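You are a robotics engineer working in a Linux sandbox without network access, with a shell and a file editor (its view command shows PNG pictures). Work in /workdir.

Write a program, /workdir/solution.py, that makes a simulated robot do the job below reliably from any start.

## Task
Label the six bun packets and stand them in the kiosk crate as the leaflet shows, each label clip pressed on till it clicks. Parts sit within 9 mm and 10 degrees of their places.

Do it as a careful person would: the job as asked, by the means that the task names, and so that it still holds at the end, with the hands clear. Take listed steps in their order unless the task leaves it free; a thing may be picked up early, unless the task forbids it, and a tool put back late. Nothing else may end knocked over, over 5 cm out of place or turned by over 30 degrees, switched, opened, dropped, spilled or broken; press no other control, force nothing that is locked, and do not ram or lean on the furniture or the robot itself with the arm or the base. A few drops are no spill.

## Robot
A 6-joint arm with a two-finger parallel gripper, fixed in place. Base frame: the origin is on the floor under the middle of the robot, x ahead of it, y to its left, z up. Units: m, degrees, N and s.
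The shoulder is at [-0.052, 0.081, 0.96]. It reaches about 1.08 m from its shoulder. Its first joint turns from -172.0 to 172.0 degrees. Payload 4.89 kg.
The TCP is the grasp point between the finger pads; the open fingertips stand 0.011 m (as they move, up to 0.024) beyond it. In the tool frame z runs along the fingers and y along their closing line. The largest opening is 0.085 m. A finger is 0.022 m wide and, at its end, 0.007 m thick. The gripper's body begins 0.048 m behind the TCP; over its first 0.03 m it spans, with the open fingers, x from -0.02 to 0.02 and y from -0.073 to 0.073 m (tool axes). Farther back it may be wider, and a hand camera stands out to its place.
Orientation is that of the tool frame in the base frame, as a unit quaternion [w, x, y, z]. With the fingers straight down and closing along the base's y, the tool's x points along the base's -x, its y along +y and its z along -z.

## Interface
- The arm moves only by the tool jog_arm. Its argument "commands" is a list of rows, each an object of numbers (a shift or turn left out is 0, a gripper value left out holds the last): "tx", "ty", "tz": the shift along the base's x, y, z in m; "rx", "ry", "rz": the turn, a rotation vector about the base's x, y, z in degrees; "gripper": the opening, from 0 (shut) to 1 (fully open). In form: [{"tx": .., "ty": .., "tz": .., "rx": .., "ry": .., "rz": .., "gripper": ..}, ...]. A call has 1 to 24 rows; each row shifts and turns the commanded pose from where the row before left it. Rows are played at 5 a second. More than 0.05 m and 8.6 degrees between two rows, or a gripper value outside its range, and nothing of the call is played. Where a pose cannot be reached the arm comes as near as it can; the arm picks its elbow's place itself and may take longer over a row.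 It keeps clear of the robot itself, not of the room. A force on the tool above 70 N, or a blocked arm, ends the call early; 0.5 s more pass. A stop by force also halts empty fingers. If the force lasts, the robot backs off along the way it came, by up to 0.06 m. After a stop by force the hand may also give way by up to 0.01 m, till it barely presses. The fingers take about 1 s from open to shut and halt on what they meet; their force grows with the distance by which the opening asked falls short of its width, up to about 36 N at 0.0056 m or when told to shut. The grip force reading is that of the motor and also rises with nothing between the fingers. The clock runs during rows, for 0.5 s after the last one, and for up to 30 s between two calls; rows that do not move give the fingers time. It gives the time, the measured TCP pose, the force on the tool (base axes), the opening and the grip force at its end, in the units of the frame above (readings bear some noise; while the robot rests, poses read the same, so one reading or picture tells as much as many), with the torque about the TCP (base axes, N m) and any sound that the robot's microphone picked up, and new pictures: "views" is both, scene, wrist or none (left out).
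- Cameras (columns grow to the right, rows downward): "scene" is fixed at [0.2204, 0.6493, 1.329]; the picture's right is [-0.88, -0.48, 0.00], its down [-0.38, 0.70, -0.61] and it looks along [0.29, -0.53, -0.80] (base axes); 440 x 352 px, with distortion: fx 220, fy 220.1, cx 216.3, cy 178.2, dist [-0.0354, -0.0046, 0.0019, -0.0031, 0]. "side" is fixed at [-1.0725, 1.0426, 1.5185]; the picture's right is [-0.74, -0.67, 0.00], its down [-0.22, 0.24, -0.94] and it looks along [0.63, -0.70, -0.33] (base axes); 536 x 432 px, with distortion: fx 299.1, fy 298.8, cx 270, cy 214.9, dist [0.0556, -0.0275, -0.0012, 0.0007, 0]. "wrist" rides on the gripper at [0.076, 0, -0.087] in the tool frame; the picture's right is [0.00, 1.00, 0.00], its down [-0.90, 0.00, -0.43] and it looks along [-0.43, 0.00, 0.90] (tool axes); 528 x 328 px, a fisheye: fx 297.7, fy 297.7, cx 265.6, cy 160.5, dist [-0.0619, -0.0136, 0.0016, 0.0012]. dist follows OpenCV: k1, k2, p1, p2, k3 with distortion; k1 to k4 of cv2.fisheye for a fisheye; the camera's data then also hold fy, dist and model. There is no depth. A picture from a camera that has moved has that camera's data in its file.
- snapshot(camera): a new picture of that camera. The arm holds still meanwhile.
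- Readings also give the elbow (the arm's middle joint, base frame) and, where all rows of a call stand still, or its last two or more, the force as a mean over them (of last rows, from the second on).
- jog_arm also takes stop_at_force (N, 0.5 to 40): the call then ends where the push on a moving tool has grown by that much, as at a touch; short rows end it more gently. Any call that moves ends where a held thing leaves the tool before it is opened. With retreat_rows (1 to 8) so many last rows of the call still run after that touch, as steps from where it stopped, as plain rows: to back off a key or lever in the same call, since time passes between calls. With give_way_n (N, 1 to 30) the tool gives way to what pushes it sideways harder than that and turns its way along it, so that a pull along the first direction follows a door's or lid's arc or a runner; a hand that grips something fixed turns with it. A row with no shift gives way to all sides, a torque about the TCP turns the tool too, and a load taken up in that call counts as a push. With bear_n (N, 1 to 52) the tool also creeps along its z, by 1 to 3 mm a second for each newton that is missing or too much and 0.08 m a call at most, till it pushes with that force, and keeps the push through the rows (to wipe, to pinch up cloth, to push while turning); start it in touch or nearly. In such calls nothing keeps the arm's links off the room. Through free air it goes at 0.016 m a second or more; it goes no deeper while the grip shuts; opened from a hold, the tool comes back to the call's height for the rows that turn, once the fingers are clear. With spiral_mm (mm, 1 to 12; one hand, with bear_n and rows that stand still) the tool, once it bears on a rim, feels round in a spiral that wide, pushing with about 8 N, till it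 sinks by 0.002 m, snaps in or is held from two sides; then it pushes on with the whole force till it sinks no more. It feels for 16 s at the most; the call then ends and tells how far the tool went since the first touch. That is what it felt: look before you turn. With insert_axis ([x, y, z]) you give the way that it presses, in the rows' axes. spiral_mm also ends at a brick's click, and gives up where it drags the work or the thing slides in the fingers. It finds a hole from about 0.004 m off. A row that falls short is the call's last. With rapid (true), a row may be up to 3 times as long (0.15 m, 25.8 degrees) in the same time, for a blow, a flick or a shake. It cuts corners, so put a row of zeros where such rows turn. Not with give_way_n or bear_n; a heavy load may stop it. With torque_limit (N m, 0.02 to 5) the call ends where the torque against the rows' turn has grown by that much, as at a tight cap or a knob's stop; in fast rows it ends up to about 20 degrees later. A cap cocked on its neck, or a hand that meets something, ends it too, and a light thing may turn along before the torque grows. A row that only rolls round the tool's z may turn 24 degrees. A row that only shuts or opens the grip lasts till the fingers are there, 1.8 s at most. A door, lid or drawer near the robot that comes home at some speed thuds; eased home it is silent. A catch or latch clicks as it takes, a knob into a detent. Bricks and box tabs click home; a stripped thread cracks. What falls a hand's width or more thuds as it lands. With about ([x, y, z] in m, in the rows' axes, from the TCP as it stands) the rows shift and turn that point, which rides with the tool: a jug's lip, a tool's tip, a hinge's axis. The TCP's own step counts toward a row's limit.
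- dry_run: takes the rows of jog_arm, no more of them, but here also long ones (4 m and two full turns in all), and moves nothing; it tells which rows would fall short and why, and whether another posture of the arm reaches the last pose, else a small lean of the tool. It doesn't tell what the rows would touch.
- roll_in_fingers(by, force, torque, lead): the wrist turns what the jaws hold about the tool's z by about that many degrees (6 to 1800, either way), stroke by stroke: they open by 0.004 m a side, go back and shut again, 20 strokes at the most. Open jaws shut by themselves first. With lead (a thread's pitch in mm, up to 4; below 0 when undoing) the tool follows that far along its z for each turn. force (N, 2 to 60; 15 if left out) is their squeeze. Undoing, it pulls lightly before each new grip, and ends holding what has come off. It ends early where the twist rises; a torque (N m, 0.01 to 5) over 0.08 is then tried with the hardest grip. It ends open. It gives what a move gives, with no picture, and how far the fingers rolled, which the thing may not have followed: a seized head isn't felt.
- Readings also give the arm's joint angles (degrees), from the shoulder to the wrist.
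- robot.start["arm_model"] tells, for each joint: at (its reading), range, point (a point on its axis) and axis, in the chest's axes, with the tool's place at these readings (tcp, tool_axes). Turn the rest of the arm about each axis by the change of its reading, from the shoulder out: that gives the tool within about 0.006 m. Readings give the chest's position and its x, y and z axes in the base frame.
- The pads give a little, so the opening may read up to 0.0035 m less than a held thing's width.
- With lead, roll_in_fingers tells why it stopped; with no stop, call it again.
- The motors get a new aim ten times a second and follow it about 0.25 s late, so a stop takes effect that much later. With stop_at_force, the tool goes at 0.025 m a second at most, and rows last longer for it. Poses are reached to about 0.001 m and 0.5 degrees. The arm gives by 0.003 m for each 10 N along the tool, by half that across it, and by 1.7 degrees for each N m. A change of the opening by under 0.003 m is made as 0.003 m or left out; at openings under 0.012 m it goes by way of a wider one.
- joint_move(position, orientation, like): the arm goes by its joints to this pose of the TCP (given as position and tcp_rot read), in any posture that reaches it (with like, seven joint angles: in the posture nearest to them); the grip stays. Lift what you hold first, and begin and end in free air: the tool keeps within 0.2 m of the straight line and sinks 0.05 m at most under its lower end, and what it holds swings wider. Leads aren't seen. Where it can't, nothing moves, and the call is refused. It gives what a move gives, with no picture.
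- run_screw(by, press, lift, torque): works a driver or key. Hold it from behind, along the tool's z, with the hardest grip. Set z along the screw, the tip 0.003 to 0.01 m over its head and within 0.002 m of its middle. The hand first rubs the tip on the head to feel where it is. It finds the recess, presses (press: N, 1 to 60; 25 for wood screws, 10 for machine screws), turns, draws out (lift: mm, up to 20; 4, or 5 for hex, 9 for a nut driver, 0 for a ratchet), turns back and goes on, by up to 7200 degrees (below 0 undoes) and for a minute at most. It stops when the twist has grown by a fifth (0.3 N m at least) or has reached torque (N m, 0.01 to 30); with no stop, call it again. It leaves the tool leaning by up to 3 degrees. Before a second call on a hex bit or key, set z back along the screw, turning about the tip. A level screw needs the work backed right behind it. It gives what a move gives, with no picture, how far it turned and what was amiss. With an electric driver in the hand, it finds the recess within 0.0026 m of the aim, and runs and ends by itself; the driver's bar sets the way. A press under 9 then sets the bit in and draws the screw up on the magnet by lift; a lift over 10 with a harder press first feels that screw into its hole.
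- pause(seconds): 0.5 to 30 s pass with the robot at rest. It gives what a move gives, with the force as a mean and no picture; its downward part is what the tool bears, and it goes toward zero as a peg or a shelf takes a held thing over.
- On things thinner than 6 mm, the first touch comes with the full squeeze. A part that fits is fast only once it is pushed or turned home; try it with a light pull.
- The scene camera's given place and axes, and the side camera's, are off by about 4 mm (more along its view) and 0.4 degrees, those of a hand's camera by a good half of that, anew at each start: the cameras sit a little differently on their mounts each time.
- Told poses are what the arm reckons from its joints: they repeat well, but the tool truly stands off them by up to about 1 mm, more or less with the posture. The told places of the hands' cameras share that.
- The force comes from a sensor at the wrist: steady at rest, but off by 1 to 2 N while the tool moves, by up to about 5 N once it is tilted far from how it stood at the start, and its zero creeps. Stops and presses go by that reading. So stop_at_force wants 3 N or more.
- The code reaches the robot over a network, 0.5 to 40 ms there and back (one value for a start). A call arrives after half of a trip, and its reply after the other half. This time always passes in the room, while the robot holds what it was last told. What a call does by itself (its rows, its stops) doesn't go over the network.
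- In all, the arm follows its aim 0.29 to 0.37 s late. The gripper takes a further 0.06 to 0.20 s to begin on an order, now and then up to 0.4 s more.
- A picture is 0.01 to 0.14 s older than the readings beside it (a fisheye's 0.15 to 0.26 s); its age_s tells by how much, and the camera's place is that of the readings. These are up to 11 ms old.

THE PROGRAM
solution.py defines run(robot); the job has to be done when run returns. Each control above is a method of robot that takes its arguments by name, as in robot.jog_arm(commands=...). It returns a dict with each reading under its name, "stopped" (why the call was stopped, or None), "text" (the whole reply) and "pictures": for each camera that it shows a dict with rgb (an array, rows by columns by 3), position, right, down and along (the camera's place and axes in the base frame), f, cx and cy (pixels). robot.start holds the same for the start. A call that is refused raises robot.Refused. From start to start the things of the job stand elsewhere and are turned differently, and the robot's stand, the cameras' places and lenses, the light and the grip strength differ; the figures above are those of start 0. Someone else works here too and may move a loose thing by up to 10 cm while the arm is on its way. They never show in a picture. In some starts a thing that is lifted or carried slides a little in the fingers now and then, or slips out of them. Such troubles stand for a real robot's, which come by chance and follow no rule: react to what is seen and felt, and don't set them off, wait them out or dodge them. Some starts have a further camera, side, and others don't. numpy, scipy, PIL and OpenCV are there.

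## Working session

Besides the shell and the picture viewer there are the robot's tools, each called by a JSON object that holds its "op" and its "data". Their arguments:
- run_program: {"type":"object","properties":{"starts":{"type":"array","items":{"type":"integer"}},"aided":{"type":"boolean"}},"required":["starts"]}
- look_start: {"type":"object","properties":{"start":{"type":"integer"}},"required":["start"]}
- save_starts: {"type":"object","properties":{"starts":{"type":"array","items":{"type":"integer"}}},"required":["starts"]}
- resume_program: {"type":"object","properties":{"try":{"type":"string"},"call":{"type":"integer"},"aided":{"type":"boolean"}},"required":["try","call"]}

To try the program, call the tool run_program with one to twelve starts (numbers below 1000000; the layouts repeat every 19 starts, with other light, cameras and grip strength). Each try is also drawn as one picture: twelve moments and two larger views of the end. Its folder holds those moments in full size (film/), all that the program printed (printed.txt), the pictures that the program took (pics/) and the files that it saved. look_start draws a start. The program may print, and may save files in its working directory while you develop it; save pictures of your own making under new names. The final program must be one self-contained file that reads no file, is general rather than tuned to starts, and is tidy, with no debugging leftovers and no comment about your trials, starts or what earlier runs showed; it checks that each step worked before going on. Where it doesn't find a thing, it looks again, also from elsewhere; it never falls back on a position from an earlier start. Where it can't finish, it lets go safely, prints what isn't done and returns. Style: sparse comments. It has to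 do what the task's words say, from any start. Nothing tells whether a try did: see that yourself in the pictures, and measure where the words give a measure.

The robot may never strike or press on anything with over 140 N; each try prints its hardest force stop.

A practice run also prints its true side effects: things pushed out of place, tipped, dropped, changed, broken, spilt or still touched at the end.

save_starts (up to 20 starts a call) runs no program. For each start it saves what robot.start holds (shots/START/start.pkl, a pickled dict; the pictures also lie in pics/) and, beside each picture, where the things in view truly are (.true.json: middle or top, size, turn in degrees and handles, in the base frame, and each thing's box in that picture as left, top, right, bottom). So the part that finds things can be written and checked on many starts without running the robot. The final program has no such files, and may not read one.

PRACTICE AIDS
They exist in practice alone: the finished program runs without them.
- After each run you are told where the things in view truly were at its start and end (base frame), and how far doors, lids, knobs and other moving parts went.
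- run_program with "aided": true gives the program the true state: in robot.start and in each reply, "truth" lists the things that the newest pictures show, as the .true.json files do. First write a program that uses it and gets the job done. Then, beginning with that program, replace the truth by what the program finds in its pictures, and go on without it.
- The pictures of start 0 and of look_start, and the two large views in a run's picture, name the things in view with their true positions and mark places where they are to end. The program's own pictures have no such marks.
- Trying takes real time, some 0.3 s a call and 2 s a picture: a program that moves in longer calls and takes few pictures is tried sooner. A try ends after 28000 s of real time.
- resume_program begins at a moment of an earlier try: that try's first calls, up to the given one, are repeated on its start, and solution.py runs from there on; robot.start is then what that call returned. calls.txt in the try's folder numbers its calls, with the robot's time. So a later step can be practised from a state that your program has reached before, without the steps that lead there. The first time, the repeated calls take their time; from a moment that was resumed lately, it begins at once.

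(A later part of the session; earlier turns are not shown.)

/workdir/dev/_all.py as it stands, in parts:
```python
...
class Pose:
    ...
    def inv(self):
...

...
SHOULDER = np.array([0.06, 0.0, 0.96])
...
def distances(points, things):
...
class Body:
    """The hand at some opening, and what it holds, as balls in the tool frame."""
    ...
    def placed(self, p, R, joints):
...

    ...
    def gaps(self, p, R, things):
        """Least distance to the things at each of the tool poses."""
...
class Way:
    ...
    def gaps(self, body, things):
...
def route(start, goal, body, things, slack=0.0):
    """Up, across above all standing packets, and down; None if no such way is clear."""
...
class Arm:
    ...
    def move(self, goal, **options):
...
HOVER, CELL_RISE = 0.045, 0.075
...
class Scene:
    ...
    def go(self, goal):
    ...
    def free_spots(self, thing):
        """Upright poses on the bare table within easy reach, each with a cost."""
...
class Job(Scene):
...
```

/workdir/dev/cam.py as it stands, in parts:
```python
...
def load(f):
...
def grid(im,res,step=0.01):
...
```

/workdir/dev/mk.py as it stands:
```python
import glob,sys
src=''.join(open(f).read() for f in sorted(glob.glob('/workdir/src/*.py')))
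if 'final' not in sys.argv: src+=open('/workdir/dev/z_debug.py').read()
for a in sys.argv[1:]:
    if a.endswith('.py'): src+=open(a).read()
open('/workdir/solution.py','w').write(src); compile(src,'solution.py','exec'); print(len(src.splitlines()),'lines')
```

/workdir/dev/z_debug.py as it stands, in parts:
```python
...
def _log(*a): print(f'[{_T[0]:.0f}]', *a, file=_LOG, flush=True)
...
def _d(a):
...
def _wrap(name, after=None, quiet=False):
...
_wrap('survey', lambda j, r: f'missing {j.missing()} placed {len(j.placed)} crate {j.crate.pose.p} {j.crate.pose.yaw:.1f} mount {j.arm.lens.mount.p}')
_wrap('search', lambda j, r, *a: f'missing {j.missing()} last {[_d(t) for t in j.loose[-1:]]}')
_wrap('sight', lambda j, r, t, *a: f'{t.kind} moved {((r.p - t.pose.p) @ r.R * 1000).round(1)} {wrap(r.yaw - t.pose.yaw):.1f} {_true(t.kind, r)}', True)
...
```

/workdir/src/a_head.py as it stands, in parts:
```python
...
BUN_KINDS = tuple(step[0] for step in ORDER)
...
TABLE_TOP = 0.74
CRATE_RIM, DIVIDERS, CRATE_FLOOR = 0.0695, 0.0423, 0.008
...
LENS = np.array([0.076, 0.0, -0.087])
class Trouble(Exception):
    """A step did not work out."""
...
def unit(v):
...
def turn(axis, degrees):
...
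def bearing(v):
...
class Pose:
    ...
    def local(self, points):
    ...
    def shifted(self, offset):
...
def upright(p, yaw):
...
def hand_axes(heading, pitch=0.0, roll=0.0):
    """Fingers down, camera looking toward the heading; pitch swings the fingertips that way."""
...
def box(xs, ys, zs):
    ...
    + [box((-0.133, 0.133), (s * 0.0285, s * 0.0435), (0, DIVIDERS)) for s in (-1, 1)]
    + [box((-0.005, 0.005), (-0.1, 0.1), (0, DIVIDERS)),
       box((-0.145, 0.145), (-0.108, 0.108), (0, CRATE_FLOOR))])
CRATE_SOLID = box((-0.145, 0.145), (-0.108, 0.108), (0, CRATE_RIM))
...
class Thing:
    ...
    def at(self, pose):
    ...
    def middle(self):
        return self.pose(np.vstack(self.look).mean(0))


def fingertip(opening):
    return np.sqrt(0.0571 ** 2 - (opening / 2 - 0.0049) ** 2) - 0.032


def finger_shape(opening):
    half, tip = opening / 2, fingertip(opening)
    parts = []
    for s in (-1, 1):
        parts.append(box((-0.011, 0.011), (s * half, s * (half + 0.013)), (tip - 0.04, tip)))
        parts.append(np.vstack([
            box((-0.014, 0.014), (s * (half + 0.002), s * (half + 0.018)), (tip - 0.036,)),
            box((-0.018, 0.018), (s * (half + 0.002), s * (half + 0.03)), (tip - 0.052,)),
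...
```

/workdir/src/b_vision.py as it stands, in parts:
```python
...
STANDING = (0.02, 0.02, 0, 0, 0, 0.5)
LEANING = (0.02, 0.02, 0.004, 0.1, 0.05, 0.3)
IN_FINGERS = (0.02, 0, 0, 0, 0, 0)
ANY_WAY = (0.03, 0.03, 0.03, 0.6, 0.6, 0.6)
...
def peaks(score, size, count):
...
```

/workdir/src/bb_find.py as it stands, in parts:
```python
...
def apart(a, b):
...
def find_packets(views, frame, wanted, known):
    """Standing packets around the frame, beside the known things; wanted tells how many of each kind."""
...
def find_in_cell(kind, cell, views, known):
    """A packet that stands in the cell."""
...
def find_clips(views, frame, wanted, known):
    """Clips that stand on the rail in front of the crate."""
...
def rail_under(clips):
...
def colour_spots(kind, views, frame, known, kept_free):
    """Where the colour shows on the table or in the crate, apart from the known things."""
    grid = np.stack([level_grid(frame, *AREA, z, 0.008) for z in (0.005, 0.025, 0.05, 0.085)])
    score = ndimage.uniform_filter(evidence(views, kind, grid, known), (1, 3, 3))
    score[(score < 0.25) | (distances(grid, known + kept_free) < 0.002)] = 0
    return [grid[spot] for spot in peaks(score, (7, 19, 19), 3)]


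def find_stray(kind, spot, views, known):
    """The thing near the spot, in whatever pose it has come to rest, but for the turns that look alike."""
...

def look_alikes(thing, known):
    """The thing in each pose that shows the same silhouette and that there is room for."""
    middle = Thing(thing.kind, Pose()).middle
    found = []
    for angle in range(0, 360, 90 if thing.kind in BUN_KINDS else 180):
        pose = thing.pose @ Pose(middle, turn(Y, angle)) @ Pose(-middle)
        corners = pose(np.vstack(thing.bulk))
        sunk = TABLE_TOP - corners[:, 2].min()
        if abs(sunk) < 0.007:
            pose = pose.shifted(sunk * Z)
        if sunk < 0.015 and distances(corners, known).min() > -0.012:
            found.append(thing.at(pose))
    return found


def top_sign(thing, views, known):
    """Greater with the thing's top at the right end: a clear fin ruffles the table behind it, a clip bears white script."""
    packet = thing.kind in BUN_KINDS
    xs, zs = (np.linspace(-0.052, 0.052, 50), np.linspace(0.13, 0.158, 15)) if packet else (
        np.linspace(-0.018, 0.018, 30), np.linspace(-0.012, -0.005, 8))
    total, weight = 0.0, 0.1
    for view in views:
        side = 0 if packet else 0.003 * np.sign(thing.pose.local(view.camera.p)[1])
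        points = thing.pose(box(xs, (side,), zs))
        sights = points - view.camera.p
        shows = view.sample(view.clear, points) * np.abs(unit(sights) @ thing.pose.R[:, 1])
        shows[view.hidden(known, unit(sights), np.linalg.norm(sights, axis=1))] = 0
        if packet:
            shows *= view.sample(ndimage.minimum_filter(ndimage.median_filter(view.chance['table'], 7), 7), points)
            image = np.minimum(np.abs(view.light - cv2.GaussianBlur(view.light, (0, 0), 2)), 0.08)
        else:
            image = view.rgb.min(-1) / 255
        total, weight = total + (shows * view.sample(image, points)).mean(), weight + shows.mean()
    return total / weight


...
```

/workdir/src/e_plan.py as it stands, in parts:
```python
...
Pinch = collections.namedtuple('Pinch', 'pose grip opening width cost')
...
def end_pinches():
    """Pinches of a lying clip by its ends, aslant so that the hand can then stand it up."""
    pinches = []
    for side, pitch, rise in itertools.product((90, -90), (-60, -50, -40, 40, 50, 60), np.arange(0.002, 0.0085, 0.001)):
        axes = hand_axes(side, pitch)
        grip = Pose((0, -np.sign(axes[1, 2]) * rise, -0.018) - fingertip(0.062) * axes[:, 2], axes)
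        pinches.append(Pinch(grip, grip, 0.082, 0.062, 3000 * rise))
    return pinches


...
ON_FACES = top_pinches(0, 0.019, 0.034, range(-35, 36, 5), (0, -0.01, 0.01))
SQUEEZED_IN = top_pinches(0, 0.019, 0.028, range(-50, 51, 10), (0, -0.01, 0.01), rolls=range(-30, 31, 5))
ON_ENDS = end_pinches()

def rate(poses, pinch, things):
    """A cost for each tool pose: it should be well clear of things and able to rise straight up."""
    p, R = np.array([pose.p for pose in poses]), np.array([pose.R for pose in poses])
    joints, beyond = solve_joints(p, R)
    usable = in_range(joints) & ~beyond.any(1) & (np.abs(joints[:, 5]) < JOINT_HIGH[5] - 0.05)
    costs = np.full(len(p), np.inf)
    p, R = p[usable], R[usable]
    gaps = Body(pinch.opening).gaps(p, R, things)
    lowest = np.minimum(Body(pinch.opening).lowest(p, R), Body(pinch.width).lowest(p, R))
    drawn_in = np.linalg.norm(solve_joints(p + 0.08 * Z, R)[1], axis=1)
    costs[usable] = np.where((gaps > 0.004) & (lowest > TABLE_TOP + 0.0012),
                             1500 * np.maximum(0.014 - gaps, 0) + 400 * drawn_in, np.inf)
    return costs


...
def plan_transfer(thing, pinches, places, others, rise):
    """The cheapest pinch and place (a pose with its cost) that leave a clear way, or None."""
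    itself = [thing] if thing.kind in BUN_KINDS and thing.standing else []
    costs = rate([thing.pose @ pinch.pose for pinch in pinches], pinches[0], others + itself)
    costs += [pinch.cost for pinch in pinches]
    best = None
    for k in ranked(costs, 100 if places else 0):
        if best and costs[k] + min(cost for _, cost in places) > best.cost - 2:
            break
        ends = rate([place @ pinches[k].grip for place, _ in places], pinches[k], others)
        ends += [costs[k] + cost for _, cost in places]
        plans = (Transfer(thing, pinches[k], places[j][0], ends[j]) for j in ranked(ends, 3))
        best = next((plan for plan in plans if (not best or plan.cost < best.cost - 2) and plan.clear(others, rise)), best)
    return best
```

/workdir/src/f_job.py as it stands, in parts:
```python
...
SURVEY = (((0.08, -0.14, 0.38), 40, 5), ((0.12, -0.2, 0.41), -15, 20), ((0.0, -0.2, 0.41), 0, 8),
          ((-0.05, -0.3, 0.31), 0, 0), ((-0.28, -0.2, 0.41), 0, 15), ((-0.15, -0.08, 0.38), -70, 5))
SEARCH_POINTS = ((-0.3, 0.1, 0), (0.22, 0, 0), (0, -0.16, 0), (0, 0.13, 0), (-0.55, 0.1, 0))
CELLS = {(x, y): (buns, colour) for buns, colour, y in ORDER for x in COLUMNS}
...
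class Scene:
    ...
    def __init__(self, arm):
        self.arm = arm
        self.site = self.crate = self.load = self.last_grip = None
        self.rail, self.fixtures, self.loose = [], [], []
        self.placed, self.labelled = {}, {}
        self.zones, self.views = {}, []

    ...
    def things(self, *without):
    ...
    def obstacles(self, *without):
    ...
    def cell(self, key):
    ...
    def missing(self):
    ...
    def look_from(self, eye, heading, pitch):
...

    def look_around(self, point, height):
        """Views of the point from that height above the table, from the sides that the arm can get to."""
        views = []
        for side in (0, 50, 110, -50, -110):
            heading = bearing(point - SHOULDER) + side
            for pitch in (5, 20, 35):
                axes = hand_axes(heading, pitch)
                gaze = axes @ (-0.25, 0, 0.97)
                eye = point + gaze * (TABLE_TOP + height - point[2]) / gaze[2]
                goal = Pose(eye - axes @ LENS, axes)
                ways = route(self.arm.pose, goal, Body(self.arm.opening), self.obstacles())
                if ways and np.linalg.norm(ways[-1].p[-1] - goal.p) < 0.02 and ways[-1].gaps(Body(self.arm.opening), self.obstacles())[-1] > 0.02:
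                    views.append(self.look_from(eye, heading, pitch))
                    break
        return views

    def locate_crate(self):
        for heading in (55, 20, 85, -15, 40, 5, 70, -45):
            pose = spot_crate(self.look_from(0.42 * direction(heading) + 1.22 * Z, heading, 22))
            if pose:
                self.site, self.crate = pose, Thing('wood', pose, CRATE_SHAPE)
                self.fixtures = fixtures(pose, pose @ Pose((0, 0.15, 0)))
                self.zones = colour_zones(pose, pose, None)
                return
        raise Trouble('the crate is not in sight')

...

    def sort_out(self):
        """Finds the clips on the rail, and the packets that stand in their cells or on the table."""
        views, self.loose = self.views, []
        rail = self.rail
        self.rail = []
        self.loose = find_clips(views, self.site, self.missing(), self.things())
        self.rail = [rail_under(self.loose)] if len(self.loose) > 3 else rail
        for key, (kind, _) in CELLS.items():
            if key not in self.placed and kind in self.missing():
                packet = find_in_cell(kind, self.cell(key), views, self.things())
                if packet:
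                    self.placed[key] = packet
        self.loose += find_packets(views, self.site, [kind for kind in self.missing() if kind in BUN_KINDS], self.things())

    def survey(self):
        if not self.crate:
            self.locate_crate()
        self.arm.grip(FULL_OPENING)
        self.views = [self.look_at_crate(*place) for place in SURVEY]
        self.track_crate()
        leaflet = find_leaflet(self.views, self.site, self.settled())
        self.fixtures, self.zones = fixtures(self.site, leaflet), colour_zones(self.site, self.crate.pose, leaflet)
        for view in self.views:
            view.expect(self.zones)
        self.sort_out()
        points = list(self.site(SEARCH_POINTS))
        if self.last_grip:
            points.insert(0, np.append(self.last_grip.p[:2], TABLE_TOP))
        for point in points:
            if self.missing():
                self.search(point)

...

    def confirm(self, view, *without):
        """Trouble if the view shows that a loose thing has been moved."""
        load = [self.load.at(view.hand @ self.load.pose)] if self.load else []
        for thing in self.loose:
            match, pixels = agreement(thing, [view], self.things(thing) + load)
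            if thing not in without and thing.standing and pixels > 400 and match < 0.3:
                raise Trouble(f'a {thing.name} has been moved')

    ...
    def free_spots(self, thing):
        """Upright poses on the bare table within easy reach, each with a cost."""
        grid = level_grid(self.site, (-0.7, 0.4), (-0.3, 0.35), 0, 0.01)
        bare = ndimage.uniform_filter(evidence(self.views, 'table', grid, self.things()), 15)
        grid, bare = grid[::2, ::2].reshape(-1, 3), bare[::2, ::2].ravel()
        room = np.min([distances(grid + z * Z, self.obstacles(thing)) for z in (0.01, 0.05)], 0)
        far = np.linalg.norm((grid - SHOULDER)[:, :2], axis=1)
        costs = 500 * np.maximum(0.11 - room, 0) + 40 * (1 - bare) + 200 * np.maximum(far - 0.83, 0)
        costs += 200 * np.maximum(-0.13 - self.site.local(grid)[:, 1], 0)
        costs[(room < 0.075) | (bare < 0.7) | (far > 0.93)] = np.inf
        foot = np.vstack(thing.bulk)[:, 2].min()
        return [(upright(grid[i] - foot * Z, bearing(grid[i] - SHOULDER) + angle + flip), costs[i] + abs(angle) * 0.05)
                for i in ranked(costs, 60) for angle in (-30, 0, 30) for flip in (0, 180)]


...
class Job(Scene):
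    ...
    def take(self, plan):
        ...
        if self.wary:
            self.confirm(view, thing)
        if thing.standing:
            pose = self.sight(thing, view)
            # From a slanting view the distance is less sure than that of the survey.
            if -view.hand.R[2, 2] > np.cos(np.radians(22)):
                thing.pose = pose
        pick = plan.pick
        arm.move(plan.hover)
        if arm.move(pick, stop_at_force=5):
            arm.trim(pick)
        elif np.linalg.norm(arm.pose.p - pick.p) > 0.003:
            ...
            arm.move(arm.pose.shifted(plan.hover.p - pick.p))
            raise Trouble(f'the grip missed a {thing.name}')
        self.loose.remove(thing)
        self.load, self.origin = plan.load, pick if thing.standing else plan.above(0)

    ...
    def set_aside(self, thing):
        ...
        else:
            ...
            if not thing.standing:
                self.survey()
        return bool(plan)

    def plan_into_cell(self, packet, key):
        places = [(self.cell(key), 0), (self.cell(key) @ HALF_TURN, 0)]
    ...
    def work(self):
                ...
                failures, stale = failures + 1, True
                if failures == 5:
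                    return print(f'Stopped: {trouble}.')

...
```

```bash
cd /workdir && python3 - <<'E'
def sub(p,*pairs):
    s=open(p).read()
    for a,b in zip(pairs[::2],pairs[1::2]):
        if isinstance(a,tuple):
            i=s.index(a[0]); j=s.index(a[1],i); s=s[:i]+b+s[j:]
        else:
            assert s.count(a)==1,(p,a,s.count(a)); s=s.replace(a,b)
    open(p,'w').write(s)
open('dev/sub.py','w').write('''def sub(p,*pairs):
    p='/workdir/'+p; s=open(p).read()
    for a,b in zip(pairs[::2],pairs[1::2]):
        if isinstance(a,tuple):
            i=s.index(a[0]); j=s.index(a[1],i) if a[1] else len(s); s=s[:i]+b+s[j:]
        else:
            assert s.count(a)==1,(p,a,s.count(a)); s=s.replace(a,b)
    open(p,'w').write(s)
''')
sub('src/a_head.py',
'''    + [box((-0.005, 0.005), (-0.1, 0.1), (0, DIVIDERS)),
       box((-0.145, 0.145), (-0.108, 0.108), (0, CRATE_FLOOR))])''','''    + [box((-0.005, 0.005), (-0.1, 0.1), (0, DIVIDERS))])''',
'''        return self.pose(np.vstack(self.look).mean(0))
''','''        return self.pose(np.vstack(self.look).mean(0))

    @property
    def top(self):
        return self.pose(np.vstack(self.bulk)[:, 2].max() * Z)

    @property
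    def lowest(self):
        return self.pose(np.vstack(self.bulk))[:, 2].min()

    def turned(self, R):
        """Turned about its middle."""
        return self.at(Pose(self.middle, R) @ Pose(-self.middle) @ self.pose)
''')
sub('src/b_vision.py','LEANING = (0.02, 0.02, 0.004, 0.1, 0.05, 0.3)\n','')
sub('src/bb_find.py','for z in (0.005, 0.025, 0.05, 0.085)])','for z in (0.005, 0.025, 0.05, 0.085, 0.12, 0.15)])',
'peaks(score, (7, 19, 19), 3)','peaks(score, (11, 19, 19), 3)',
('def look_alikes','def top_sign'),'''def at_rest(thing, floor):
    """The thing set flat on the face that it nearly lies on, and on the floor if it nearly touches that."""
    faces, within = ([X, Y, Z, -X, -Y], 6) if thing.kind in BUN_KINDS else ([Z, Y - 0.08 * Z, -Y - 0.08 * Z], 12)
    up = max(unit(faces) @ thing.pose.R.T, key=lambda face: face[2])
    lean = np.degrees(np.arccos(min(up[2], 1)))
    if lean < within:
        thing = thing.turned(turn(np.cross(up, Z), lean))
    return thing.at(thing.pose.shifted((floor - thing.lowest) * Z)) if abs(floor - thing.lowest) < 0.007 else thing


def look_alikes(thing, floor, known):
    """The thing in each pose that shows the same silhouette and that there is room for."""
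    angles = range(0, 360, 90 if thing.kind in BUN_KINDS else 180)
    alikes = [at_rest(thing.turned(turn(thing.pose.R[:, 1], angle)), floor) for angle in angles]
    return [t for t in alikes if t.lowest > floor - 0.015 and distances(t.pose(np.vstack(t.bulk)), known).min() > -0.012]


''')
sub('src/e_plan.py',
'''itertools.product((90, -90), (-60, -50, -40, 40, 50, 60), np.arange(0.002, 0.0085, 0.001)):
        axes = hand_axes(side, pitch)
        grip = Pose((0, -np.sign(axes[1, 2]) * rise, -0.018) - fingertip(0.062) * axes[:, 2], axes)
        pinches.append(Pinch(grip, grip, 0.082, 0.062, 3000 * rise))
''','''itertools.product((90, -90), (-90, -75, -60, -50, -40, 40, 50, 60, 75, 90), range(-2, 9)):
        axes = hand_axes(side, pitch)
        grip = Pose((0, -np.sign(axes[1, 2]) * rise / 1000, -0.018) - fingertip(0.062) * axes[:, 2], axes)
        pinches.append(Pinch(grip, grip, 0.082, 0.062, 3 * rise))
''',
'range(-50, 51, 10), (0, -0.01, 0.01), rolls','range(-100, 101, 10), (0, -0.015, 0.015), rolls',
'def rate(poses, pinch, things):','def rate(poses, pinch, things, floor):',
'lowest > TABLE_TOP + 0.0012','lowest > floor + 0.0012',
'pinches[0], others + itself)','pinches[0], others + itself, thing.lowest)',
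'pinches[k], others)\n','pinches[k], others, TABLE_TOP)\n',
)
sub('src/f_job.py',
'self.zones, self.views = {}, []','self.zones, self.views, self.misses = {}, [], []',
('    def look_around','    def locate_crate'),'''    def look_around(self, point, sides):
        """Views of the point from those of the sides that the arm can get to."""
        views, body = [], Body(self.arm.opening)
        for side in sides:
            heading = bearing(point - SHOULDER) + side
            for pitch in (5, 20, 35):
                axes = hand_axes(heading, pitch)
                gaze = axes @ (-0.25, 0, 0.97)
                eye = point + gaze * (TABLE_TOP + 0.32 - point[2]) / gaze[2]
                goal = Pose(eye - axes @ LENS, axes)
                ways = route(self.arm.pose, goal, body, self.obstacles())
                if ways and ways[-1].drawn_in < 0.02 and np.linalg.norm(ways[-1].p[-1] - goal.p) < 0.02 \\
                        and ways[-1].gaps(body, self.obstacles())[-1] > 0.02:
                    views.append(self.look_from(eye, heading, pitch))
                    break
        return views

''',
('    def sort_out','    def survey'),'''    def doubts(self, thing):
        """How often a grip has failed where the thing's top is taken to be."""
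        return sum(np.linalg.norm(thing.top - miss) < 0.03 for miss in self.misses)

    def sort_out(self):
        """Finds the clips on the rail, the packets in their cells, and those that stand on the table as before."""
        views, before, rail = self.views, self.loose, self.rail
        self.loose, self.rail = [], []
        self.loose = find_clips(views, self.site, self.missing(), self.things())
        self.rail = [rail_under(self.loose)] if len(self.loose) > 3 else rail
        for key, (kind, _) in CELLS.items():
            if key not in self.placed and kind in self.missing():
                packet = find_in_cell(kind, self.cell(key), views, self.things())
                if packet:
                    self.placed[key] = packet
        wanted = [kind for kind in self.missing() if kind in BUN_KINDS]
        for packet in find_packets(views, self.site, wanted, self.things()):
            unmoved = any(old.kind == packet.kind and old.standing and apart(old, packet) < 0.012 for old in before)
            if not before or (unmoved and not self.doubts(packet)):
                self.loose.append(packet)

''',
('        points = list(self.site(SEARCH_POINTS))','    def confirm('),'''        self.search()

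    def search(self):
        """Looks for the missing things where their colour shows, and takes more views while it shows nowhere."""
        points, tried = list(self.site(SEARCH_POINTS)), []
        if self.last_grip:
            points.insert(0, np.append(self.last_grip.p[:2], TABLE_TOP))
        while self.missing():
            leads = ((kind, spot) for kind in dict.fromkeys(self.missing())
                     for spot in colour_spots(kind, self.views, self.site, self.things(), self.fixtures)
                     if not any(kind == other and np.linalg.norm(spot - old) < 0.06 for other, old in tried))
            lead = next(leads, None) if len(tried) < 10 else None
            if lead:
                if not self.examine(*lead):
                    tried.append(lead)
            elif points:
                self.views += self.look_around(points.pop(0), (30, -30))
            else:
                return

    def examine(self, kind, spot):
        """Looks at the spot from all sides; True if a thing of the kind lies there."""
        views, known = self.look_around(spot, (0, 50, 110, -50, -110)), self.things()
        views += self.views[:len(SURVEY)] if len(views) < 4 else []
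        stray = find_stray(kind, spot, views, known)
        if not stray:
            return False
        in_crate = (np.abs(self.crate.pose.local(stray.middle)[:2]) < CRATE_SOLID.max(0)[:2]).all()
        alikes = look_alikes(stray, TABLE_TOP + CRATE_FLOOR * in_crate, known)
        alikes.sort(key=lambda t: (self.doubts(t), not t.standing, -top_sign(t, views, known)))
        self.loose += alikes[:1]
        return bool(alikes)

''',
('        foot = np.vstack(thing.bulk)[:, 2].min()','\n\n# ---'),'''        lying = [] if thing.standing or thing.kind in BUN_KINDS else [(thing.pose.R, 80)]
        places = []
        for R, extra in [(np.eye(3), 0)] + lying:
            rest = Pose(-thing.at(Pose(R=R)).lowest * Z, R)
            places += [(upright(grid[i], bearing(grid[i] - SHOULDER) + angle + flip) @ rest, costs[i] + abs(angle) * 0.05 + extra)
                       for i in ranked(costs, 60) for angle in (-30, 0, 30) for flip in (0, 180)]
        return places
''',
'''            arm.move(plan.hover)
            raise Trouble('the fingers met something')''','''            arm.move(plan.hover)
            self.misses.append(thing.top)
            raise Trouble('the fingers met something')''',
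'''            raise Trouble(f'the grip missed a {thing.name}')
''','''            self.misses.append(thing.top)
            raise Trouble(f'the grip missed a {thing.name}')
        self.misses = []
''',
'''                self.survey()
        return bool(plan)''','''                self.survey()
        elif not thing.standing:
            self.misses.append(thing.top)
        return bool(plan)''',
'if failures == 5:','if failures == 7:')
sub('src/f_job.py','''        return sum(np.linalg.norm(thing.top - miss) < 0.03 for miss in self.misses)''','''        return sum(np.linalg.norm(thing.top - miss) < 0.03 for miss in self.misses if thing.kind in BUN_KINDS)''',
'''"""How often a grip has failed where the thing's top is taken to be."""''','''"""How often a grip has failed where a packet's fin is taken to be."""''')
sub('dev/z_debug.py',"""_wrap('search', lambda j, r, *a: f'missing {j.missing()} last {[_d(t) for t in j.loose[-1:]]}')""","""_wrap('examine', lambda j, r, *a: f'{r} missing {j.missing()} last {[_d(t) for t in j.loose[-1:]]} {j.loose[-1].pose([0, 0, 0.079 if j.loose[-1].kind in BUN_KINDS else -0.015]) if r else ""}')""")
E
grep -n "origin" src/f_job.py; python3 dev/mk.py
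```

```text
217:        self.origin, self.wary = None, False
254:        self.load, self.origin = plan.load, pick if thing.standing else plan.above(0)
401:                self.go(self.origin.shifted(HOVER * Z))
402:                self.arm.trim(self.origin.shifted(HOVER * Z))
407:                self.lower(max(self.arm.pose.p[2] - self.origin.p[2], 0) + 0.015)
1592 lines
```

```bash
cd /workdir && cat > dev/topple.py <<'E'


# ======== TOPPLE HOOK (development only): lays the first packet and the first clip down, then stops after one cell
_rng = [None]; _done = set()
_carry = Job.carry
def _tcarry(self, plan, rise):
    if _rng[0] is None: _rng[0] = np.random.default_rng(int(self.arm.robot.start['pictures']['wrist']['rgb'].sum()) + 1)
    sort = self.load.kind in BUN_KINDS
    if sort in _done or (rise != CELL_RISE and sort): return _carry(self, plan, rise)
    _done.add(sort); rng = _rng[0]; body = Body(0.005, self.load)
    spots = self.free_spots(plan.thing)
    for _ in range(200):
        spot = spots[rng.integers(len(spots))][0]
        tip = turn(X if rng.random() < 0.8 or not sort else Y, rng.choice([-1, 1]) * (32 if sort else 45))
        if sort and tip[0, 0] < 0.99: tip = turn(Y, rng.choice([-55, 55]))
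        thing = self.load.at(upright(spot.p, rng.uniform(0, 360)) @ Pose(R=tip))
        goal = thing.pose.shifted((TABLE_TOP + (0.012 if sort else 0.03) - thing.lowest) * Z) @ self.load.pose.inv()
        ways = route(self.arm.pose, goal, body, self.obstacles())
        if ways and ways[-1].drawn_in < 0.001 and Body(0.07).gaps(goal.p[None], goal.R[None], self.obstacles())[0] > 0.02: break
    self.go(goal); self.arm.grip(0.07); _log('   DROP', self.load.kind, self.arm.pose.p)
    self.arm.move(self.arm.pose.shifted(0.1 * Z)); self.arm.grip(0)
    raise Trouble('dropped on purpose')
Job.carry = _tcarry
def _steps(self):
    k = next(iter(CELLS))
    return [(s, k) for s, d in ((self.fill, self.placed), (self.label, self.labelled)) if k not in d]
Job.open_steps = _steps
Job.finish = lambda self: None
E
python3 dev/mk.py dev/topple.py
```

```text
1620 lines
```

{"op": "run_program", "data": {"starts": [26,27,28,29], "aided": true}}

```text
start 26: the program ran to its end; ended at 499 s after 256 calls; force stops 0; side effects: none; picture: runs/015_start26/film.png
truly, at the start (base frame, m): golden bun packet middle [0.736, 0.559, 0.819], turned 88.0 degrees; golden bun packet middle [0.946, 0.021, 0.819], turned 25.0 degrees; sugared bun packet middle [1.021, 0.165, 0.819], turned -100.0 degrees; sugared bun packet middle [0.655, 0.404, 0.819], turned 72.0 degrees; cocoa bun packet middle [0.586, 0.503, 0.819], turned -173.0 degrees; cocoa bun packet middle [1.116, 0.247, 0.819], turned 125.0 degrees; red label clip middle [0.785, 0.112, 0.777], turned -41.0 degrees; red label clip middle [0.613, 0.262, 0.777], turned -41.0 degrees; green label clip middle [0.556, 0.312, 0.777], turned -41.0 degrees; green label clip middle [0.728, 0.162, 0.777],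 turned -41.0 degrees; blue label clip middle [0.67, 0.212, 0.777], turned -41.0 degrees; blue label clip middle [0.842, 0.062, 0.777], turned -41.0 degrees; label rail middle [0.699, 0.187, 0.765], turned -41.0 degrees
truly, at the end (base frame, m): golden bun packet middle [0.736, 0.559, 0.819], turned 88.0 degrees; golden bun packet middle [0.946, 0.021, 0.819], turned 25.0 degrees; sugared bun packet middle [0.625, 0.665, 0.819], turned -156.0 degrees; sugared bun packet middle [0.655, 0.404, 0.819], turned 72.0 degrees; cocoa bun packet middle [0.509, 0.756, 0.761], turned -168.0 degrees; cocoa bun packet middle [0.936, 0.29, 0.827], turned 135.0 degrees; red label clip middle [0.785, 0.112, 0.777], turned -41.0 degrees; red label clip middle [0.613, 0.262, 0.777], turned -41.0 degrees; green label clip middle [0.556, 0.311, 0.777], turned -41.0 degrees; green label clip middle [0.728, 0.162, 0.777], turned -41.0 degrees; blue label clip middle [0.493, 0.504, 0.744], turned -39.0 degrees; blue label clip middle [0.936, 0.29, 0.893], turned -44.0 degrees; wooden kiosk crate middle [0.834, 0.29, 0.776], turned -45.0 degrees; leaflet middle [1.06, 0.515, 0.873], turned -45.0 degrees; label rail middle [0.699, 0.187, 0.765], turned -41.0 degrees
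truly, parts that move: gift box right inner wall turns from 90 (shut) to 0 (open) degrees: 0 at the start, 0 to 0 on the way, 0 at the end; gift box right lid wing turns from 90 (shut) to 0 (open) degrees: 0 at the start, 0 to 0 on the way, 0 at the end; gift box right back ear turns from 90 (shut) to 0 (open) degrees: 0 at the start, 0 to 0 on the way, 0 at the end; gift box right wall top turns from 90 (shut) to 0 (open) degrees: 0 at the start, 0 to 0 on the way, 0 at the end

start 27: the program ran to its end; ended at 413 s after 216 calls; force stops 0; side effects: kiosk cocoa broken; picture: runs/015_start27/film.png
truly, at the start (base frame, m): golden bun packet middle [0.77, 0.409, 0.819], turned 24.0 degrees; golden bun packet middle [0.956, -0.141, 0.819], turned -48.0 degrees; sugared bun packet middle [1.091, -0.013, 0.819], turned -52.0 degrees; sugared bun packet middle [0.647, 0.313, 0.819], turned -17.0 degrees; cocoa bun packet middle [0.572, 0.24, 0.819], turned -49.0 degrees; cocoa bun packet middle [1.031, -0.097, 0.819], turned -45.0 degrees; red label clip middle [0.798, -0.106, 0.777], turned -49.0 degrees; red label clip middle [0.647, 0.065, 0.777], turned -49.0 degrees; green label clip middle [0.597, 0.122, 0.777], turned -49.0 degrees; green label clip middle [0.748, -0.049, 0.777], turned -49.0 degrees; blue label clip middle [0.697, 0.008, 0.777], turned -49.0 degrees; blue label clip middle [0.848, -0.163, 0.777], turned -49.0 degrees; label rail middle [0.722, -0.021, 0.765], turned -49.0 degrees; wooden kiosk crate middle [0.87, 0.113, 0.776], turned -45.0 degrees
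truly, at the end (base frame, m): golden bun packet middle [0.77, 0.409, 0.819], turned 24.0 degrees; golden bun packet middle [0.956, -0.141, 0.819], turned -48.0 degrees; sugared bun packet middle [0.619, 0.589, 0.819], turned 47.0 degrees; sugared bun packet middle [0.647, 0.313, 0.819], turned -17.0 degrees; cocoa bun packet middle [0.974, 0.111, 0.827], turned -45.0 degrees; cocoa bun packet middle [1.031, -0.097, 0.819], turned -45.0 degrees; red label clip middle [0.798, -0.106, 0.777], turned -49.0 degrees; red label clip middle [0.647, 0.065, 0.777], turned -49.0 degrees; green label clip middle [0.597, 0.122, 0.777], turned -49.0 degrees; green label clip middle [0.748, -0.049, 0.777], turned -49.0 degrees; blue label clip middle [0.471, 0.274, 0.744], turned 33.0 degrees; blue label clip middle [0.974, 0.111, 0.893], turned -45.0 degrees; wooden kiosk crate middle [0.87, 0.113, 0.776], turned -45.0 degrees; leaflet middle [1.069, 0.375, 0.873], turned -42.0 degrees; label rail middle [0.722, -0.021, 0.765], turned -49.0 degrees
truly, parts that move: gift box right inner wall turns from 90 (shut) to 0 (open) degrees: 0 at the start, 0 to 0 on the way, 0 at the end; gift box right wall top turns from 90 (shut) to 0 (open) degrees: 0 at the start, 0 to 0 on the way, 0 at the end; gift box right front ear turns from 90 (shut) to 0 (open) degrees: -0 at the start, -0 to -0 on the way, -0 at the end; gift box right outer wall turns from 90 (shut) to 0 (open) degrees: 0 at the start, 0 to 0 on the way, 0 at the end; gift box right lid wing turns from 90 (shut) to 0 (open) degrees: 0 at the start, 0 to 0 on the way, 0 at the end; gift box right back ear turns from 90 (shut) to 0 (open) degrees: 0 at the start, 0 to 0 on the way, 0 at the end; gift box tuck flap turns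 from 90 (shut) to 0 (open) degrees: -0 at the start, -0 to -0 on the way, -0 at the end; gift box lid turns from 90 (shut) to 0 (open) degrees: -0 at the start, -0 to -0 on the way, -0 at the end

start 28: the program ran to its end; ended at 394 s after 211 calls; force stops 0; side effects: none; picture: runs/015_start28/film.png
truly, at the start (base frame, m): golden bun packet middle [0.699, 0.408, 0.819], turned 157.0 degrees; golden bun packet middle [0.994, -0.077, 0.819], turned -127.0 degrees; sugared bun packet middle [1.054, 0.096, 0.819], turned 126.0 degrees; sugared bun packet middle [0.731, 0.56, 0.819], turned -99.0 degrees; cocoa bun packet middle [0.533, 0.408, 0.819], turned 69.0 degrees; cocoa bun packet middle [1.008, 0.046, 0.819], turned -43.0 degrees; red label clip middle [0.834, -0.003, 0.777], turned -46.0 degrees; red label clip middle [0.675, 0.161, 0.777], turned -46.0 degrees; green label clip middle [0.622, 0.215, 0.777], turned -46.0 degrees; green label clip middle [0.781, 0.052, 0.777], turned -46.0 degrees; blue label clip middle [0.728, 0.106, 0.777], turned -46.0 degrees; blue label clip middle [0.887, -0.057, 0.777], turned -46.0 degrees
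truly, at the end (base frame, m): golden bun packet middle [0.699, 0.408, 0.819], turned 157.0 degrees; golden bun packet middle [0.994, -0.077, 0.819], turned -127.0 degrees; sugared bun packet middle [0.61, 0.645, 0.819], turned -131.0 degrees; sugared bun packet middle [0.731, 0.56, 0.819], turned -99.0 degrees; cocoa bun packet middle [0.505, 0.409, 0.761], turned 29.0 degrees; cocoa bun packet middle [0.933, 0.221, 0.827], turned -45.0 degrees; red label clip middle [0.833, -0.004, 0.777], turned -46.0 degrees; red label clip middle [0.674, 0.159, 0.777], turned -46.0 degrees; green label clip middle [0.62, 0.214, 0.777], turned -46.0 degrees; green label clip middle [0.78, 0.051, 0.777], turned -46.0 degrees; blue label clip middle [0.933, 0.221, 0.893], turned -45.0 degrees; blue label clip middle [0.55, 0.804, 0.744], turned -66.0 degrees; wooden kiosk crate middle [0.834, 0.22, 0.776], turned -45.0 degrees; leaflet middle [1.106, 0.374, 0.873], turned -45.0 degrees; label rail middle [0.753, 0.078, 0.765], turned -46.0 degrees
truly, parts that move: gift box right inner wall turns from 90 (shut) to 0 (open) degrees: 0 at the start, 0 to 0 on the way, 0 at the end; gift box right outer wall turns from 90 (shut) to 0 (open) degrees: 0 at the start, 0 to 0 on the way, 0 at the end; gift box right lid wing turns from 90 (shut) to 0 (open) degrees: 0 at the start, 0 to 0 on the way, 0 at the end; gift box right wall top turns from 90 (shut) to 0 (open) degrees: 0 at the start, 0 to 0 on the way, 0 at the end; gift box tuck flap turns from 90 (shut) to 0 (open) degrees: -0 at the start, -0 to -0 on the way, -0 at the end; gift box lid turns from 90 (shut) to 0 (open) degrees: -0 at the start, -0 to -0 on the way, -0 at the end; gift box right back ear turns from 90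 (shut) to 0 (open) degrees: 0 at the start, 0 to 0 on the way, 0 at the end

start 29: the program ran to its end; ended at 550 s after 284 calls; force stops 0; side effects: none; picture: runs/015_start29/film.png
truly, at the start (base frame, m): golden bun packet middle [0.667, 0.627, 0.819], turned -167.0 degrees; golden bun packet middle [0.901, -0.057, 0.819], turned 52.0 degrees; sugared bun packet middle [1.018, 0.117, 0.819], turned 83.0 degrees; sugared bun packet middle [0.68, 0.488, 0.819], turned 51.0 degrees; cocoa bun packet middle [0.546, 0.419, 0.819], turned -123.0 degrees; cocoa bun packet middle [0.925, 0.357, 0.819], turned -31.0 degrees; red label clip middle [0.751, 0.034, 0.777], turned -44.0 degrees; red label clip middle [0.587, 0.193, 0.777], turned -44.0 degrees; green label clip middle [0.533, 0.246, 0.777], turned -44.0 degrees; green label clip middle [0.697, 0.087, 0.777], turned -44.0 degrees; blue label clip middle [0.642, 0.14, 0.777], turned -44.0 degrees; red sticker middle [0.352, 0.564, 0.815], turned -45.0 degrees; gift box right front ear middle [0.154, 0.647, 0.741], turned to -0.0 degrees (shut 90.0, open 0.0); label feeder middle [0.386, 0.598, 0.777], turned -45.0 degrees; gift box right inner wall middle [0.257, 0.655, 0.741], turned to 0.0 degrees (shut 90.0, open 0.0); gift box right wall top middle [0.236, 0.676, 0.741], turned to 0.0 degrees (shut 90.0, open 0.0)
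truly, at the end (base frame, m): golden bun packet middle [0.667, 0.627, 0.819], turned -167.0 degrees; golden bun packet middle [0.901, -0.057, 0.819], turned 52.0 degrees; sugared bun packet middle [0.531, 0.724, 0.819], turned 27.0 degrees; sugared bun packet middle [0.68, 0.488, 0.819], turned 51.0 degrees; cocoa bun packet middle [0.442, 0.328, 0.761], turned -63.0 degrees; cocoa bun packet middle [0.925, 0.357, 0.819], turned -31.0 degrees; red label clip middle [0.751, 0.034, 0.777], turned -44.0 degrees; red label clip middle [0.587, 0.193, 0.777], turned -44.0 degrees; green label clip middle [0.533, 0.246, 0.777], turned -44.0 degrees; green label clip middle [0.697, 0.087, 0.777], turned -44.0 degrees; blue label clip middle [0.642, 0.14, 0.777], turned -44.0 degrees; red sticker middle [0.352, 0.564, 0.815], turned -45.0 degrees; label feeder middle [0.386, 0.598, 0.777], turned -45.0 degrees; gift box right inner wall middle [0.257, 0.655, 0.741], turned to 0.0 degrees (shut 90.0, open 0.0); label rail middle [0.669, 0.113, 0.765], turned -44.0 degrees; gift box right front ear middle [0.154, 0.647, 0.741], turned to -0.0 degrees (shut 90.0, open 0.0)
truly, parts that move: gift box right front ear turns from 90 (shut) to 0 (open) degrees: -0 at the start, -0 to -0 on the way, -0 at the end; gift box right inner wall turns from 90 (shut) to 0 (open) degrees: 0 at the start, 0 to 0 on the way, 0 at the end; gift box right wall top turns from 90 (shut) to 0 (open) degrees: 0 at the start, 0 to 0 on the way, 0 at the end; gift box right lid wing turns from 90 (shut) to 0 (open) degrees: 0 at the start, 0 to 0 on the way, 0 at the end; gift box right back ear turns from 90 (shut) to 0 (open) degrees: 0 at the start, 0 to 0 on the way, 0 at the end
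Stopped: the arm did not arrive.
```

```bash
cd /workdir/runs && cat > ../dev/lg.sh <<'E'
#!/bin/bash
# lg.sh RUN [from] [n]
grep -vE "^\[[0-9]+\]    view|-> (sight|carry|lower|take)" /workdir/runs/$1/log.txt | awk -v f=${2:-0} '{t=substr($1,2)+0} t>=f' | cut -c1-${W:-210} | head -${3:-60}
E
chmod +x ../dev/lg.sh; ../dev/lg.sh 015_start27; cat 015_start27/printed.txt
```

```text
[0] survey
[0] locate_crate
[36]   -> survey missing [] placed 0 crate [0.8686 0.1129 0.7401] -45.0 mount [ 0.0002 -0.0013  0.0032] cpu 12
[36] set_aside sugared@[ 1.089 -0.012  0.74 ]
[36] take sugared@[ 1.089 -0.012  0.74 ] pitch 50 open 0.07 mis 8 cost 32 to [0.619 0.589 0.74 ]
[82]   -> set_aside True 
[82] fill (0.069, 0.072)
[82] take cocoa@[0.572 0.24  0.74 ] pitch 15 open 0.034 mis 0 cost 7 to [0.968 0.115 0.748]
[111]    DROP cocoa [0.4786 0.1917 0.8989]
[116]   !! fill dropped on purpose
[116] free_hand
[116] survey
[122]    OFF cocoa bun packet [0.485, 0.191, 0.761] yaw 35.0 tilt 90 by 0.619
[141] examine cocoa [0.4352 0.2154 0.765 ]
[171]   -> examine True missing [] last ['cocoa@[0.438 0.257 0.761] TILT 90 z [ 0.58 -0.82 -0.  ]'] [0.4838 0.1924 0.761 ] 
[171]   -> survey missing [] placed 0 crate [0.8687 0.1127 0.74  ] -45.1 mount [ 0.0002 -0.0013  0.0032] cpu 14
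[171] set_aside cocoa@[0.438 0.257 0.761] TILT 90 z [ 0.58 -0.82 -0.  ]
[171] take cocoa@[0.438 0.257 0.761] TILT 90 z [ 0.58 -0.82 -0.  ] pitch 10 open 0.03 mis 30 cost 27 to [0.478 0.703 0.74 ]
[194] prop_up cocoa@[0.438 0.257 0.761] TILT 90 z [ 0.58 -0.82 -0.  ] pitch 10 open 0.03 mis 30 cost 27 to [0.478 0.703 0.74 ]
[199]   -> prop_up 0.0166 [-0.1 -2.2 -2.7] 
[219] survey
[246]   -> survey missing [] placed 0 crate [0.8688 0.1128 0.74  ] -45.0 mount [ 0.0002 -0.0013  0.0032] cpu 8
[246]   -> set_aside True cpu 9
[246] fill (0.069, 0.072)
[246] take cocoa@[0.476 0.703 0.74 ] pitch 15 open 0.034 mis 0 cost 7 to [0.969 0.115 0.748]
[293] label (0.069, 0.072)
[300] take blue@[0.696 0.007 0.792] pitch 15 open 0.034 mis 0 cost 5 to [0.97  0.115 0.908]
[326]    DROP blue [0.5028 0.2416 0.7991]
[331]   !! label dropped on purpose
[331] free_hand
[331] survey
[338]    OFF blue label clip [0.471, 0.274, 0.744] yaw 33.0 tilt 94 by 0.579
[357]   -> survey missing [] placed 1 crate [0.8688 0.1128 0.74  ] -45.0 mount [ 0.0002 -0.0013  0.0032] 
[357] label (0.069, 0.072)
[369] take blue@[ 0.848 -0.164  0.792] pitch 15 open 0.034 mis 0 cost 5 to [0.97  0.115 0.908]
[405]   -> push clicks 0 z 0.9155 peak 25.0 
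[406]    reply ['heard: snap'] [0.9656 0.1196 0.9187] [-0.9  0.4 -0.8]
[410]   -> push clicks 1 z 0.9156 peak 1.0 
[413] end
```

```bash
cd /workdir/runs && W=190 ../dev/lg.sh 015_start26 90 40;  W=190 ../dev/lg.sh 015_start28 100 24; W=250 ../dev/lg.sh 015_start29 100 24; grep -n "" 015_start27/calls.txt | awk 'NR>=98 && NR<=122' | cut -c1-160
```

```text
[134]   -> set_aside True 
[134] fill (0.069, 0.072)
[134] take cocoa@[0.587 0.502 0.74 ] pitch 20 open 0.034 mis 0 cost 9 to [0.934 0.291 0.748]
[161]    DROP cocoa [0.5132 0.7132 0.8989]
[166]   !! fill dropped on purpose
[166] free_hand
[166] survey
[173]    OFF cocoa bun packet [0.508, 0.726, 0.794] yaw -173.0 tilt 63 by 0.316
[191] examine cocoa [0.4783 0.7327 0.79  ]
[224]   -> examine True missing [] last ['cocoa@[0.5   0.796 0.76 ] TILT 61 z [ 0.1  -0.87  0.48]'] [0.5077 0.727  0.7978] 
[224]   -> survey missing [] placed 0 crate [0.8341 0.2886 0.74  ] -45.1 mount [-0.0025 -0.0006 -0.0042] cpu 16
[224] set_aside cocoa@[0.5   0.796 0.76 ] TILT 61 z [ 0.1  -0.87  0.48]
[224] take cocoa@[0.5   0.796 0.76 ] TILT 61 z [ 0.1  -0.87  0.48] pitch 0 open 0.03 mis 30 cost 41 to [0.567 0.527 0.74 ]
[242] prop_up cocoa@[0.5   0.796 0.76 ] TILT 61 z [ 0.1  -0.87  0.48] pitch 0 open 0.03 mis 30 cost 41 to [0.567 0.527 0.74 ]
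[247]   -> prop_up 0.016 [-0.6 -1.3 -0.3] 
[252]   !! take the grip missed a cocoa packet
[252]   !! set_aside the grip missed a cocoa packet
[252] free_hand
[252] survey
[259]    OFF cocoa bun packet [0.509, 0.756, 0.761] yaw -168.0 tilt 90 by 0.047
[277] examine cocoa [0.4674 0.8233 0.745 ]
[298]   -> examine True missing [] last ['cocoa@[0.493 0.834 0.761] TILT 90 z [ 0.2  -0.98 -0.  ]'] [0.5087 0.7566 0.761 ] 
[298]   -> survey missing [] placed 0 crate [0.8342 0.2885 0.74  ] -45.1 mount [-0.0025 -0.0006 -0.0042] cpu 15
[298] set_aside cocoa@[0.493 0.834 0.761] TILT 90 z [ 0.2  -0.98 -0.  ]
[298]   -> set_aside False 
[298] fill (0.069, 0.072)
[298] take cocoa@[0.457 0.42  0.74 ] pitch 20 open 0.034 mis 0 cost 9 to [0.934 0.29  0.748]
[340] label (0.069, 0.072)
[346] take blue@[0.67  0.21  0.792] pitch 20 open 0.034 mis 0 cost 7 to [0.935 0.289 0.908]
[371]    DROP blue [0.5142 0.4836 0.8003]
[376]   !! label dropped on purpose
[376] free_hand
[376] survey
[386]    OFF blue label clip [0.493, 0.504, 0.744] yaw -39.0 tilt 94 by 0.567
[404] examine cocoa [0.4674 0.8233 0.745 ]
[425]   -> examine True missing ['blue'] last ['cocoa@[0.492 0.834 0.761] TILT 90 z [ 0.2  -0.98 -0.  ]'] [0.5086 0.7565 0.761 ] 
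[425] examine blue [0.5    0.4951 0.745 ]
[455]   -> examine True missing [] last ['blue@[0.484 0.491 0.743] TILT 95 z [-0.63 -0.77 -0.08]'] [0.4934 0.5027 0.7439] 
[455]   -> survey missing [] placed 1 crate [0.8342 0.2885 0.74  ] -45.1 mount [-0.0025 -0.0006 -0.0042] cpu 19
[455] set_aside cocoa@[0.492 0.834 0.761] TILT 90 z [ 0.2  -0.98 -0.  ]
[100]    DROP cocoa [0.5064 0.402  0.8987]
[104]   !! fill dropped on purpose
[104] free_hand
[104] survey
[111]    OFF cocoa bun packet [0.505, 0.409, 0.761] yaw 29.0 tilt 90 by 0.623
[128] examine cocoa [0.5545 0.3782 0.765 ]
[158]   -> examine True missing [] last ['cocoa@[0.543 0.339 0.761] TILT 90 z [-0.48  0.88  0.  ]'] [0.505  0.4083 0.761 ] 
[158]   -> survey missing [] placed 0 crate [0.8335 0.2189 0.74  ] -45.0 mount [ 0.0005 -0.0001  0.0022] cpu 15
[158] set_aside cocoa@[0.543 0.339 0.761] TILT 90 z [-0.48  0.88  0.  ]
[158]   -> set_aside False 
[158] fill (0.069, 0.072)
[158] take cocoa@[1.008 0.046 0.74 ] pitch 20 open 0.034 mis 0 cost 9 to [0.933 0.221 0.748]
[195] label (0.069, 0.072)
[202] take blue@[ 0.888 -0.059  0.792] pitch 10 open 0.034 mis 0 cost 4 to [0.933 0.22  0.908]
[231]    DROP blue [0.5139 0.7816 0.7997]
[236]   !! label dropped on purpose
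[236] free_hand
[236] survey
[246]    OFF blue label clip [0.55, 0.804, 0.744] yaw -66.0 tilt 94 by 0.722
[264] examine cocoa [0.5545 0.3782 0.765 ]
[294]   -> examine True missing ['blue'] last ['cocoa@[0.543 0.339 0.761] TILT 90 z [-0.48  0.88  0.  ]'] [0.5051 0.4084 0.761 ] 
[294] examine blue [0.5531 0.7855 0.745 ]
[312]   -> examine True missing [] last ['blue@[0.563 0.809 0.743] TILT 95 z [ 0.91  0.4  -0.08]'] [0.5493 0.8034 0.7439] 
[312]   -> survey missing [] placed 1 crate [0.8335 0.219  0.74  ] -45.0 mount [ 0.0005 -0.0001  0.0022] cpu 17
[117]    DROP cocoa [0.4443 0.334  0.898 ]
[122]   !! fill dropped on purpose
[122] free_hand
[122] survey
[128]    OFF cocoa bun packet [0.442, 0.328, 0.761] yaw -63.0 tilt 90 by 0.488
[146] examine cocoa [0.4788 0.3744 0.765 ]
[178]   -> examine True missing [] last ['cocoa@[0.514 0.363 0.761] TILT 90 z [-0.89 -0.45 -0.  ]'] [0.4432 0.3279 0.761 ] 
[178]   -> survey missing [] placed 0 crate [0.799  0.2533 0.74  ] -45.0 mount [-0.0019 -0.0006 -0.0007] cpu 16
[178] set_aside cocoa@[0.514 0.363 0.761] TILT 90 z [-0.89 -0.45 -0.  ]
[178] take cocoa@[0.514 0.363 0.761] TILT 90 z [-0.89 -0.45 -0.  ] pitch 20 open 0.03 mis 30 cost 28 to [0.52  0.455 0.74 ]
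[188]    reply ["out of reach, approached as far as the arm can: row 17 (row 17: the arm would meet the robot's body; short by 0.03 m and 0.0 degrees)"] [0.3252 0.2946 0.8251] [ 1.6 -0.7  1.9]
[188]   !! take the arm did not arrive
[188]   !! set_aside the arm did not arrive
[188] free_hand
[188] survey
[218] examine cocoa [0.4788 0.3744 0.765 ]
[251]   -> examine True missing [] last ['cocoa@[0.514 0.363 0.761] TILT 90 z [-0.89 -0.45 -0.  ]'] [0.4432 0.328  0.761 ] 
[251]   -> survey missing [] placed 0 crate [0.7991 0.2534 0.74  ] -45.0 mount [-0.0019 -0.0006 -0.0007] cpu 17
[251] set_aside cocoa@[0.514 0.363 0.761] TILT 90 z [-0.89 -0.45 -0.  ]
[251] take cocoa@[0.514 0.363 0.761] TILT 90 z [-0.89 -0.45 -0.  ] pitch 20 open 0.03 mis 30 cost 29 to [0.52  0.455 0.74 ]
[262]    reply ["out of reach, approached as far as the arm can: row 17 (row 17: the arm would meet the robot's body; short by 0.028 m and 0.0 degrees)"] [0.3258 0.2947 0.8251] [ 1.2 -0.6  2.1]
[262]   !! take the arm did not arrive
[262]   !! set_aside the arm did not arrive
[262] free_hand
98:98 187.4 s jog_arm
99:99 187.4 s snapshot
100:100 188.6 s jog_arm
101:101 191.3 s jog_arm
102:102 192.4 s jog_arm
103:103 193.5 s jog_arm
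104:104 195.0 s jog_arm
105:105 198.7 s jog_arm
106:106 200.4 s jog_arm
107:107 206.0 s jog_arm
108:108 210.9 s jog_arm
109:109 211.8 s jog_arm
110:110 211.8 s snapshot
111:111 215.7 s jog_arm
112:112 217.2 s jog_arm
113:113 218.8 s jog_arm
114:114 220.7 s jog_arm
115:115 226.3 s jog_arm
116:116 227.2 s jog_arm
117:117 228.1 s jog_arm
118:118 228.1 s snapshot
119:119 231.4 s jog_arm
120:120 232.3 s jog_arm
121:121 232.3 s snapshot
122:122 234.3 s jog_arm
```

```bash
cd /workdir && printf 'def run(robot):\n    robot.pause(seconds=0.5)\n' > solution.py; grep -E "^\[(18|19|20|21)[0-9]\]" runs/015_start27/log.txt | cut -c1-200; grep -h "peak" runs/01[23]_*/log.txt | awk '{print $NF}' | sort -n | tail -8 | tr '\n' ' '
```

```text
[187]    view 23
[194] prop_up cocoa@[0.438 0.257 0.761] TILT 90 z [ 0.58 -0.82 -0.  ] pitch 10 open 0.03 mis 30 cost 27 to [0.478 0.703 0.74 ]
[199]   -> prop_up 0.0166 [-0.1 -2.2 -2.7] 
[200]   -> take width 0.0022 F [-0.14 -2.06 -1.9 ] 
[212]    view 24
[212]   -> carry shift 0.0 true-est [-0.1  0.5 -6. ] yaw -0.2 tilt 1/0.2 
[216]   -> lower 0.0388 of 0.060 F [-0.5 -0.5 -0.3] 
[219] survey
```

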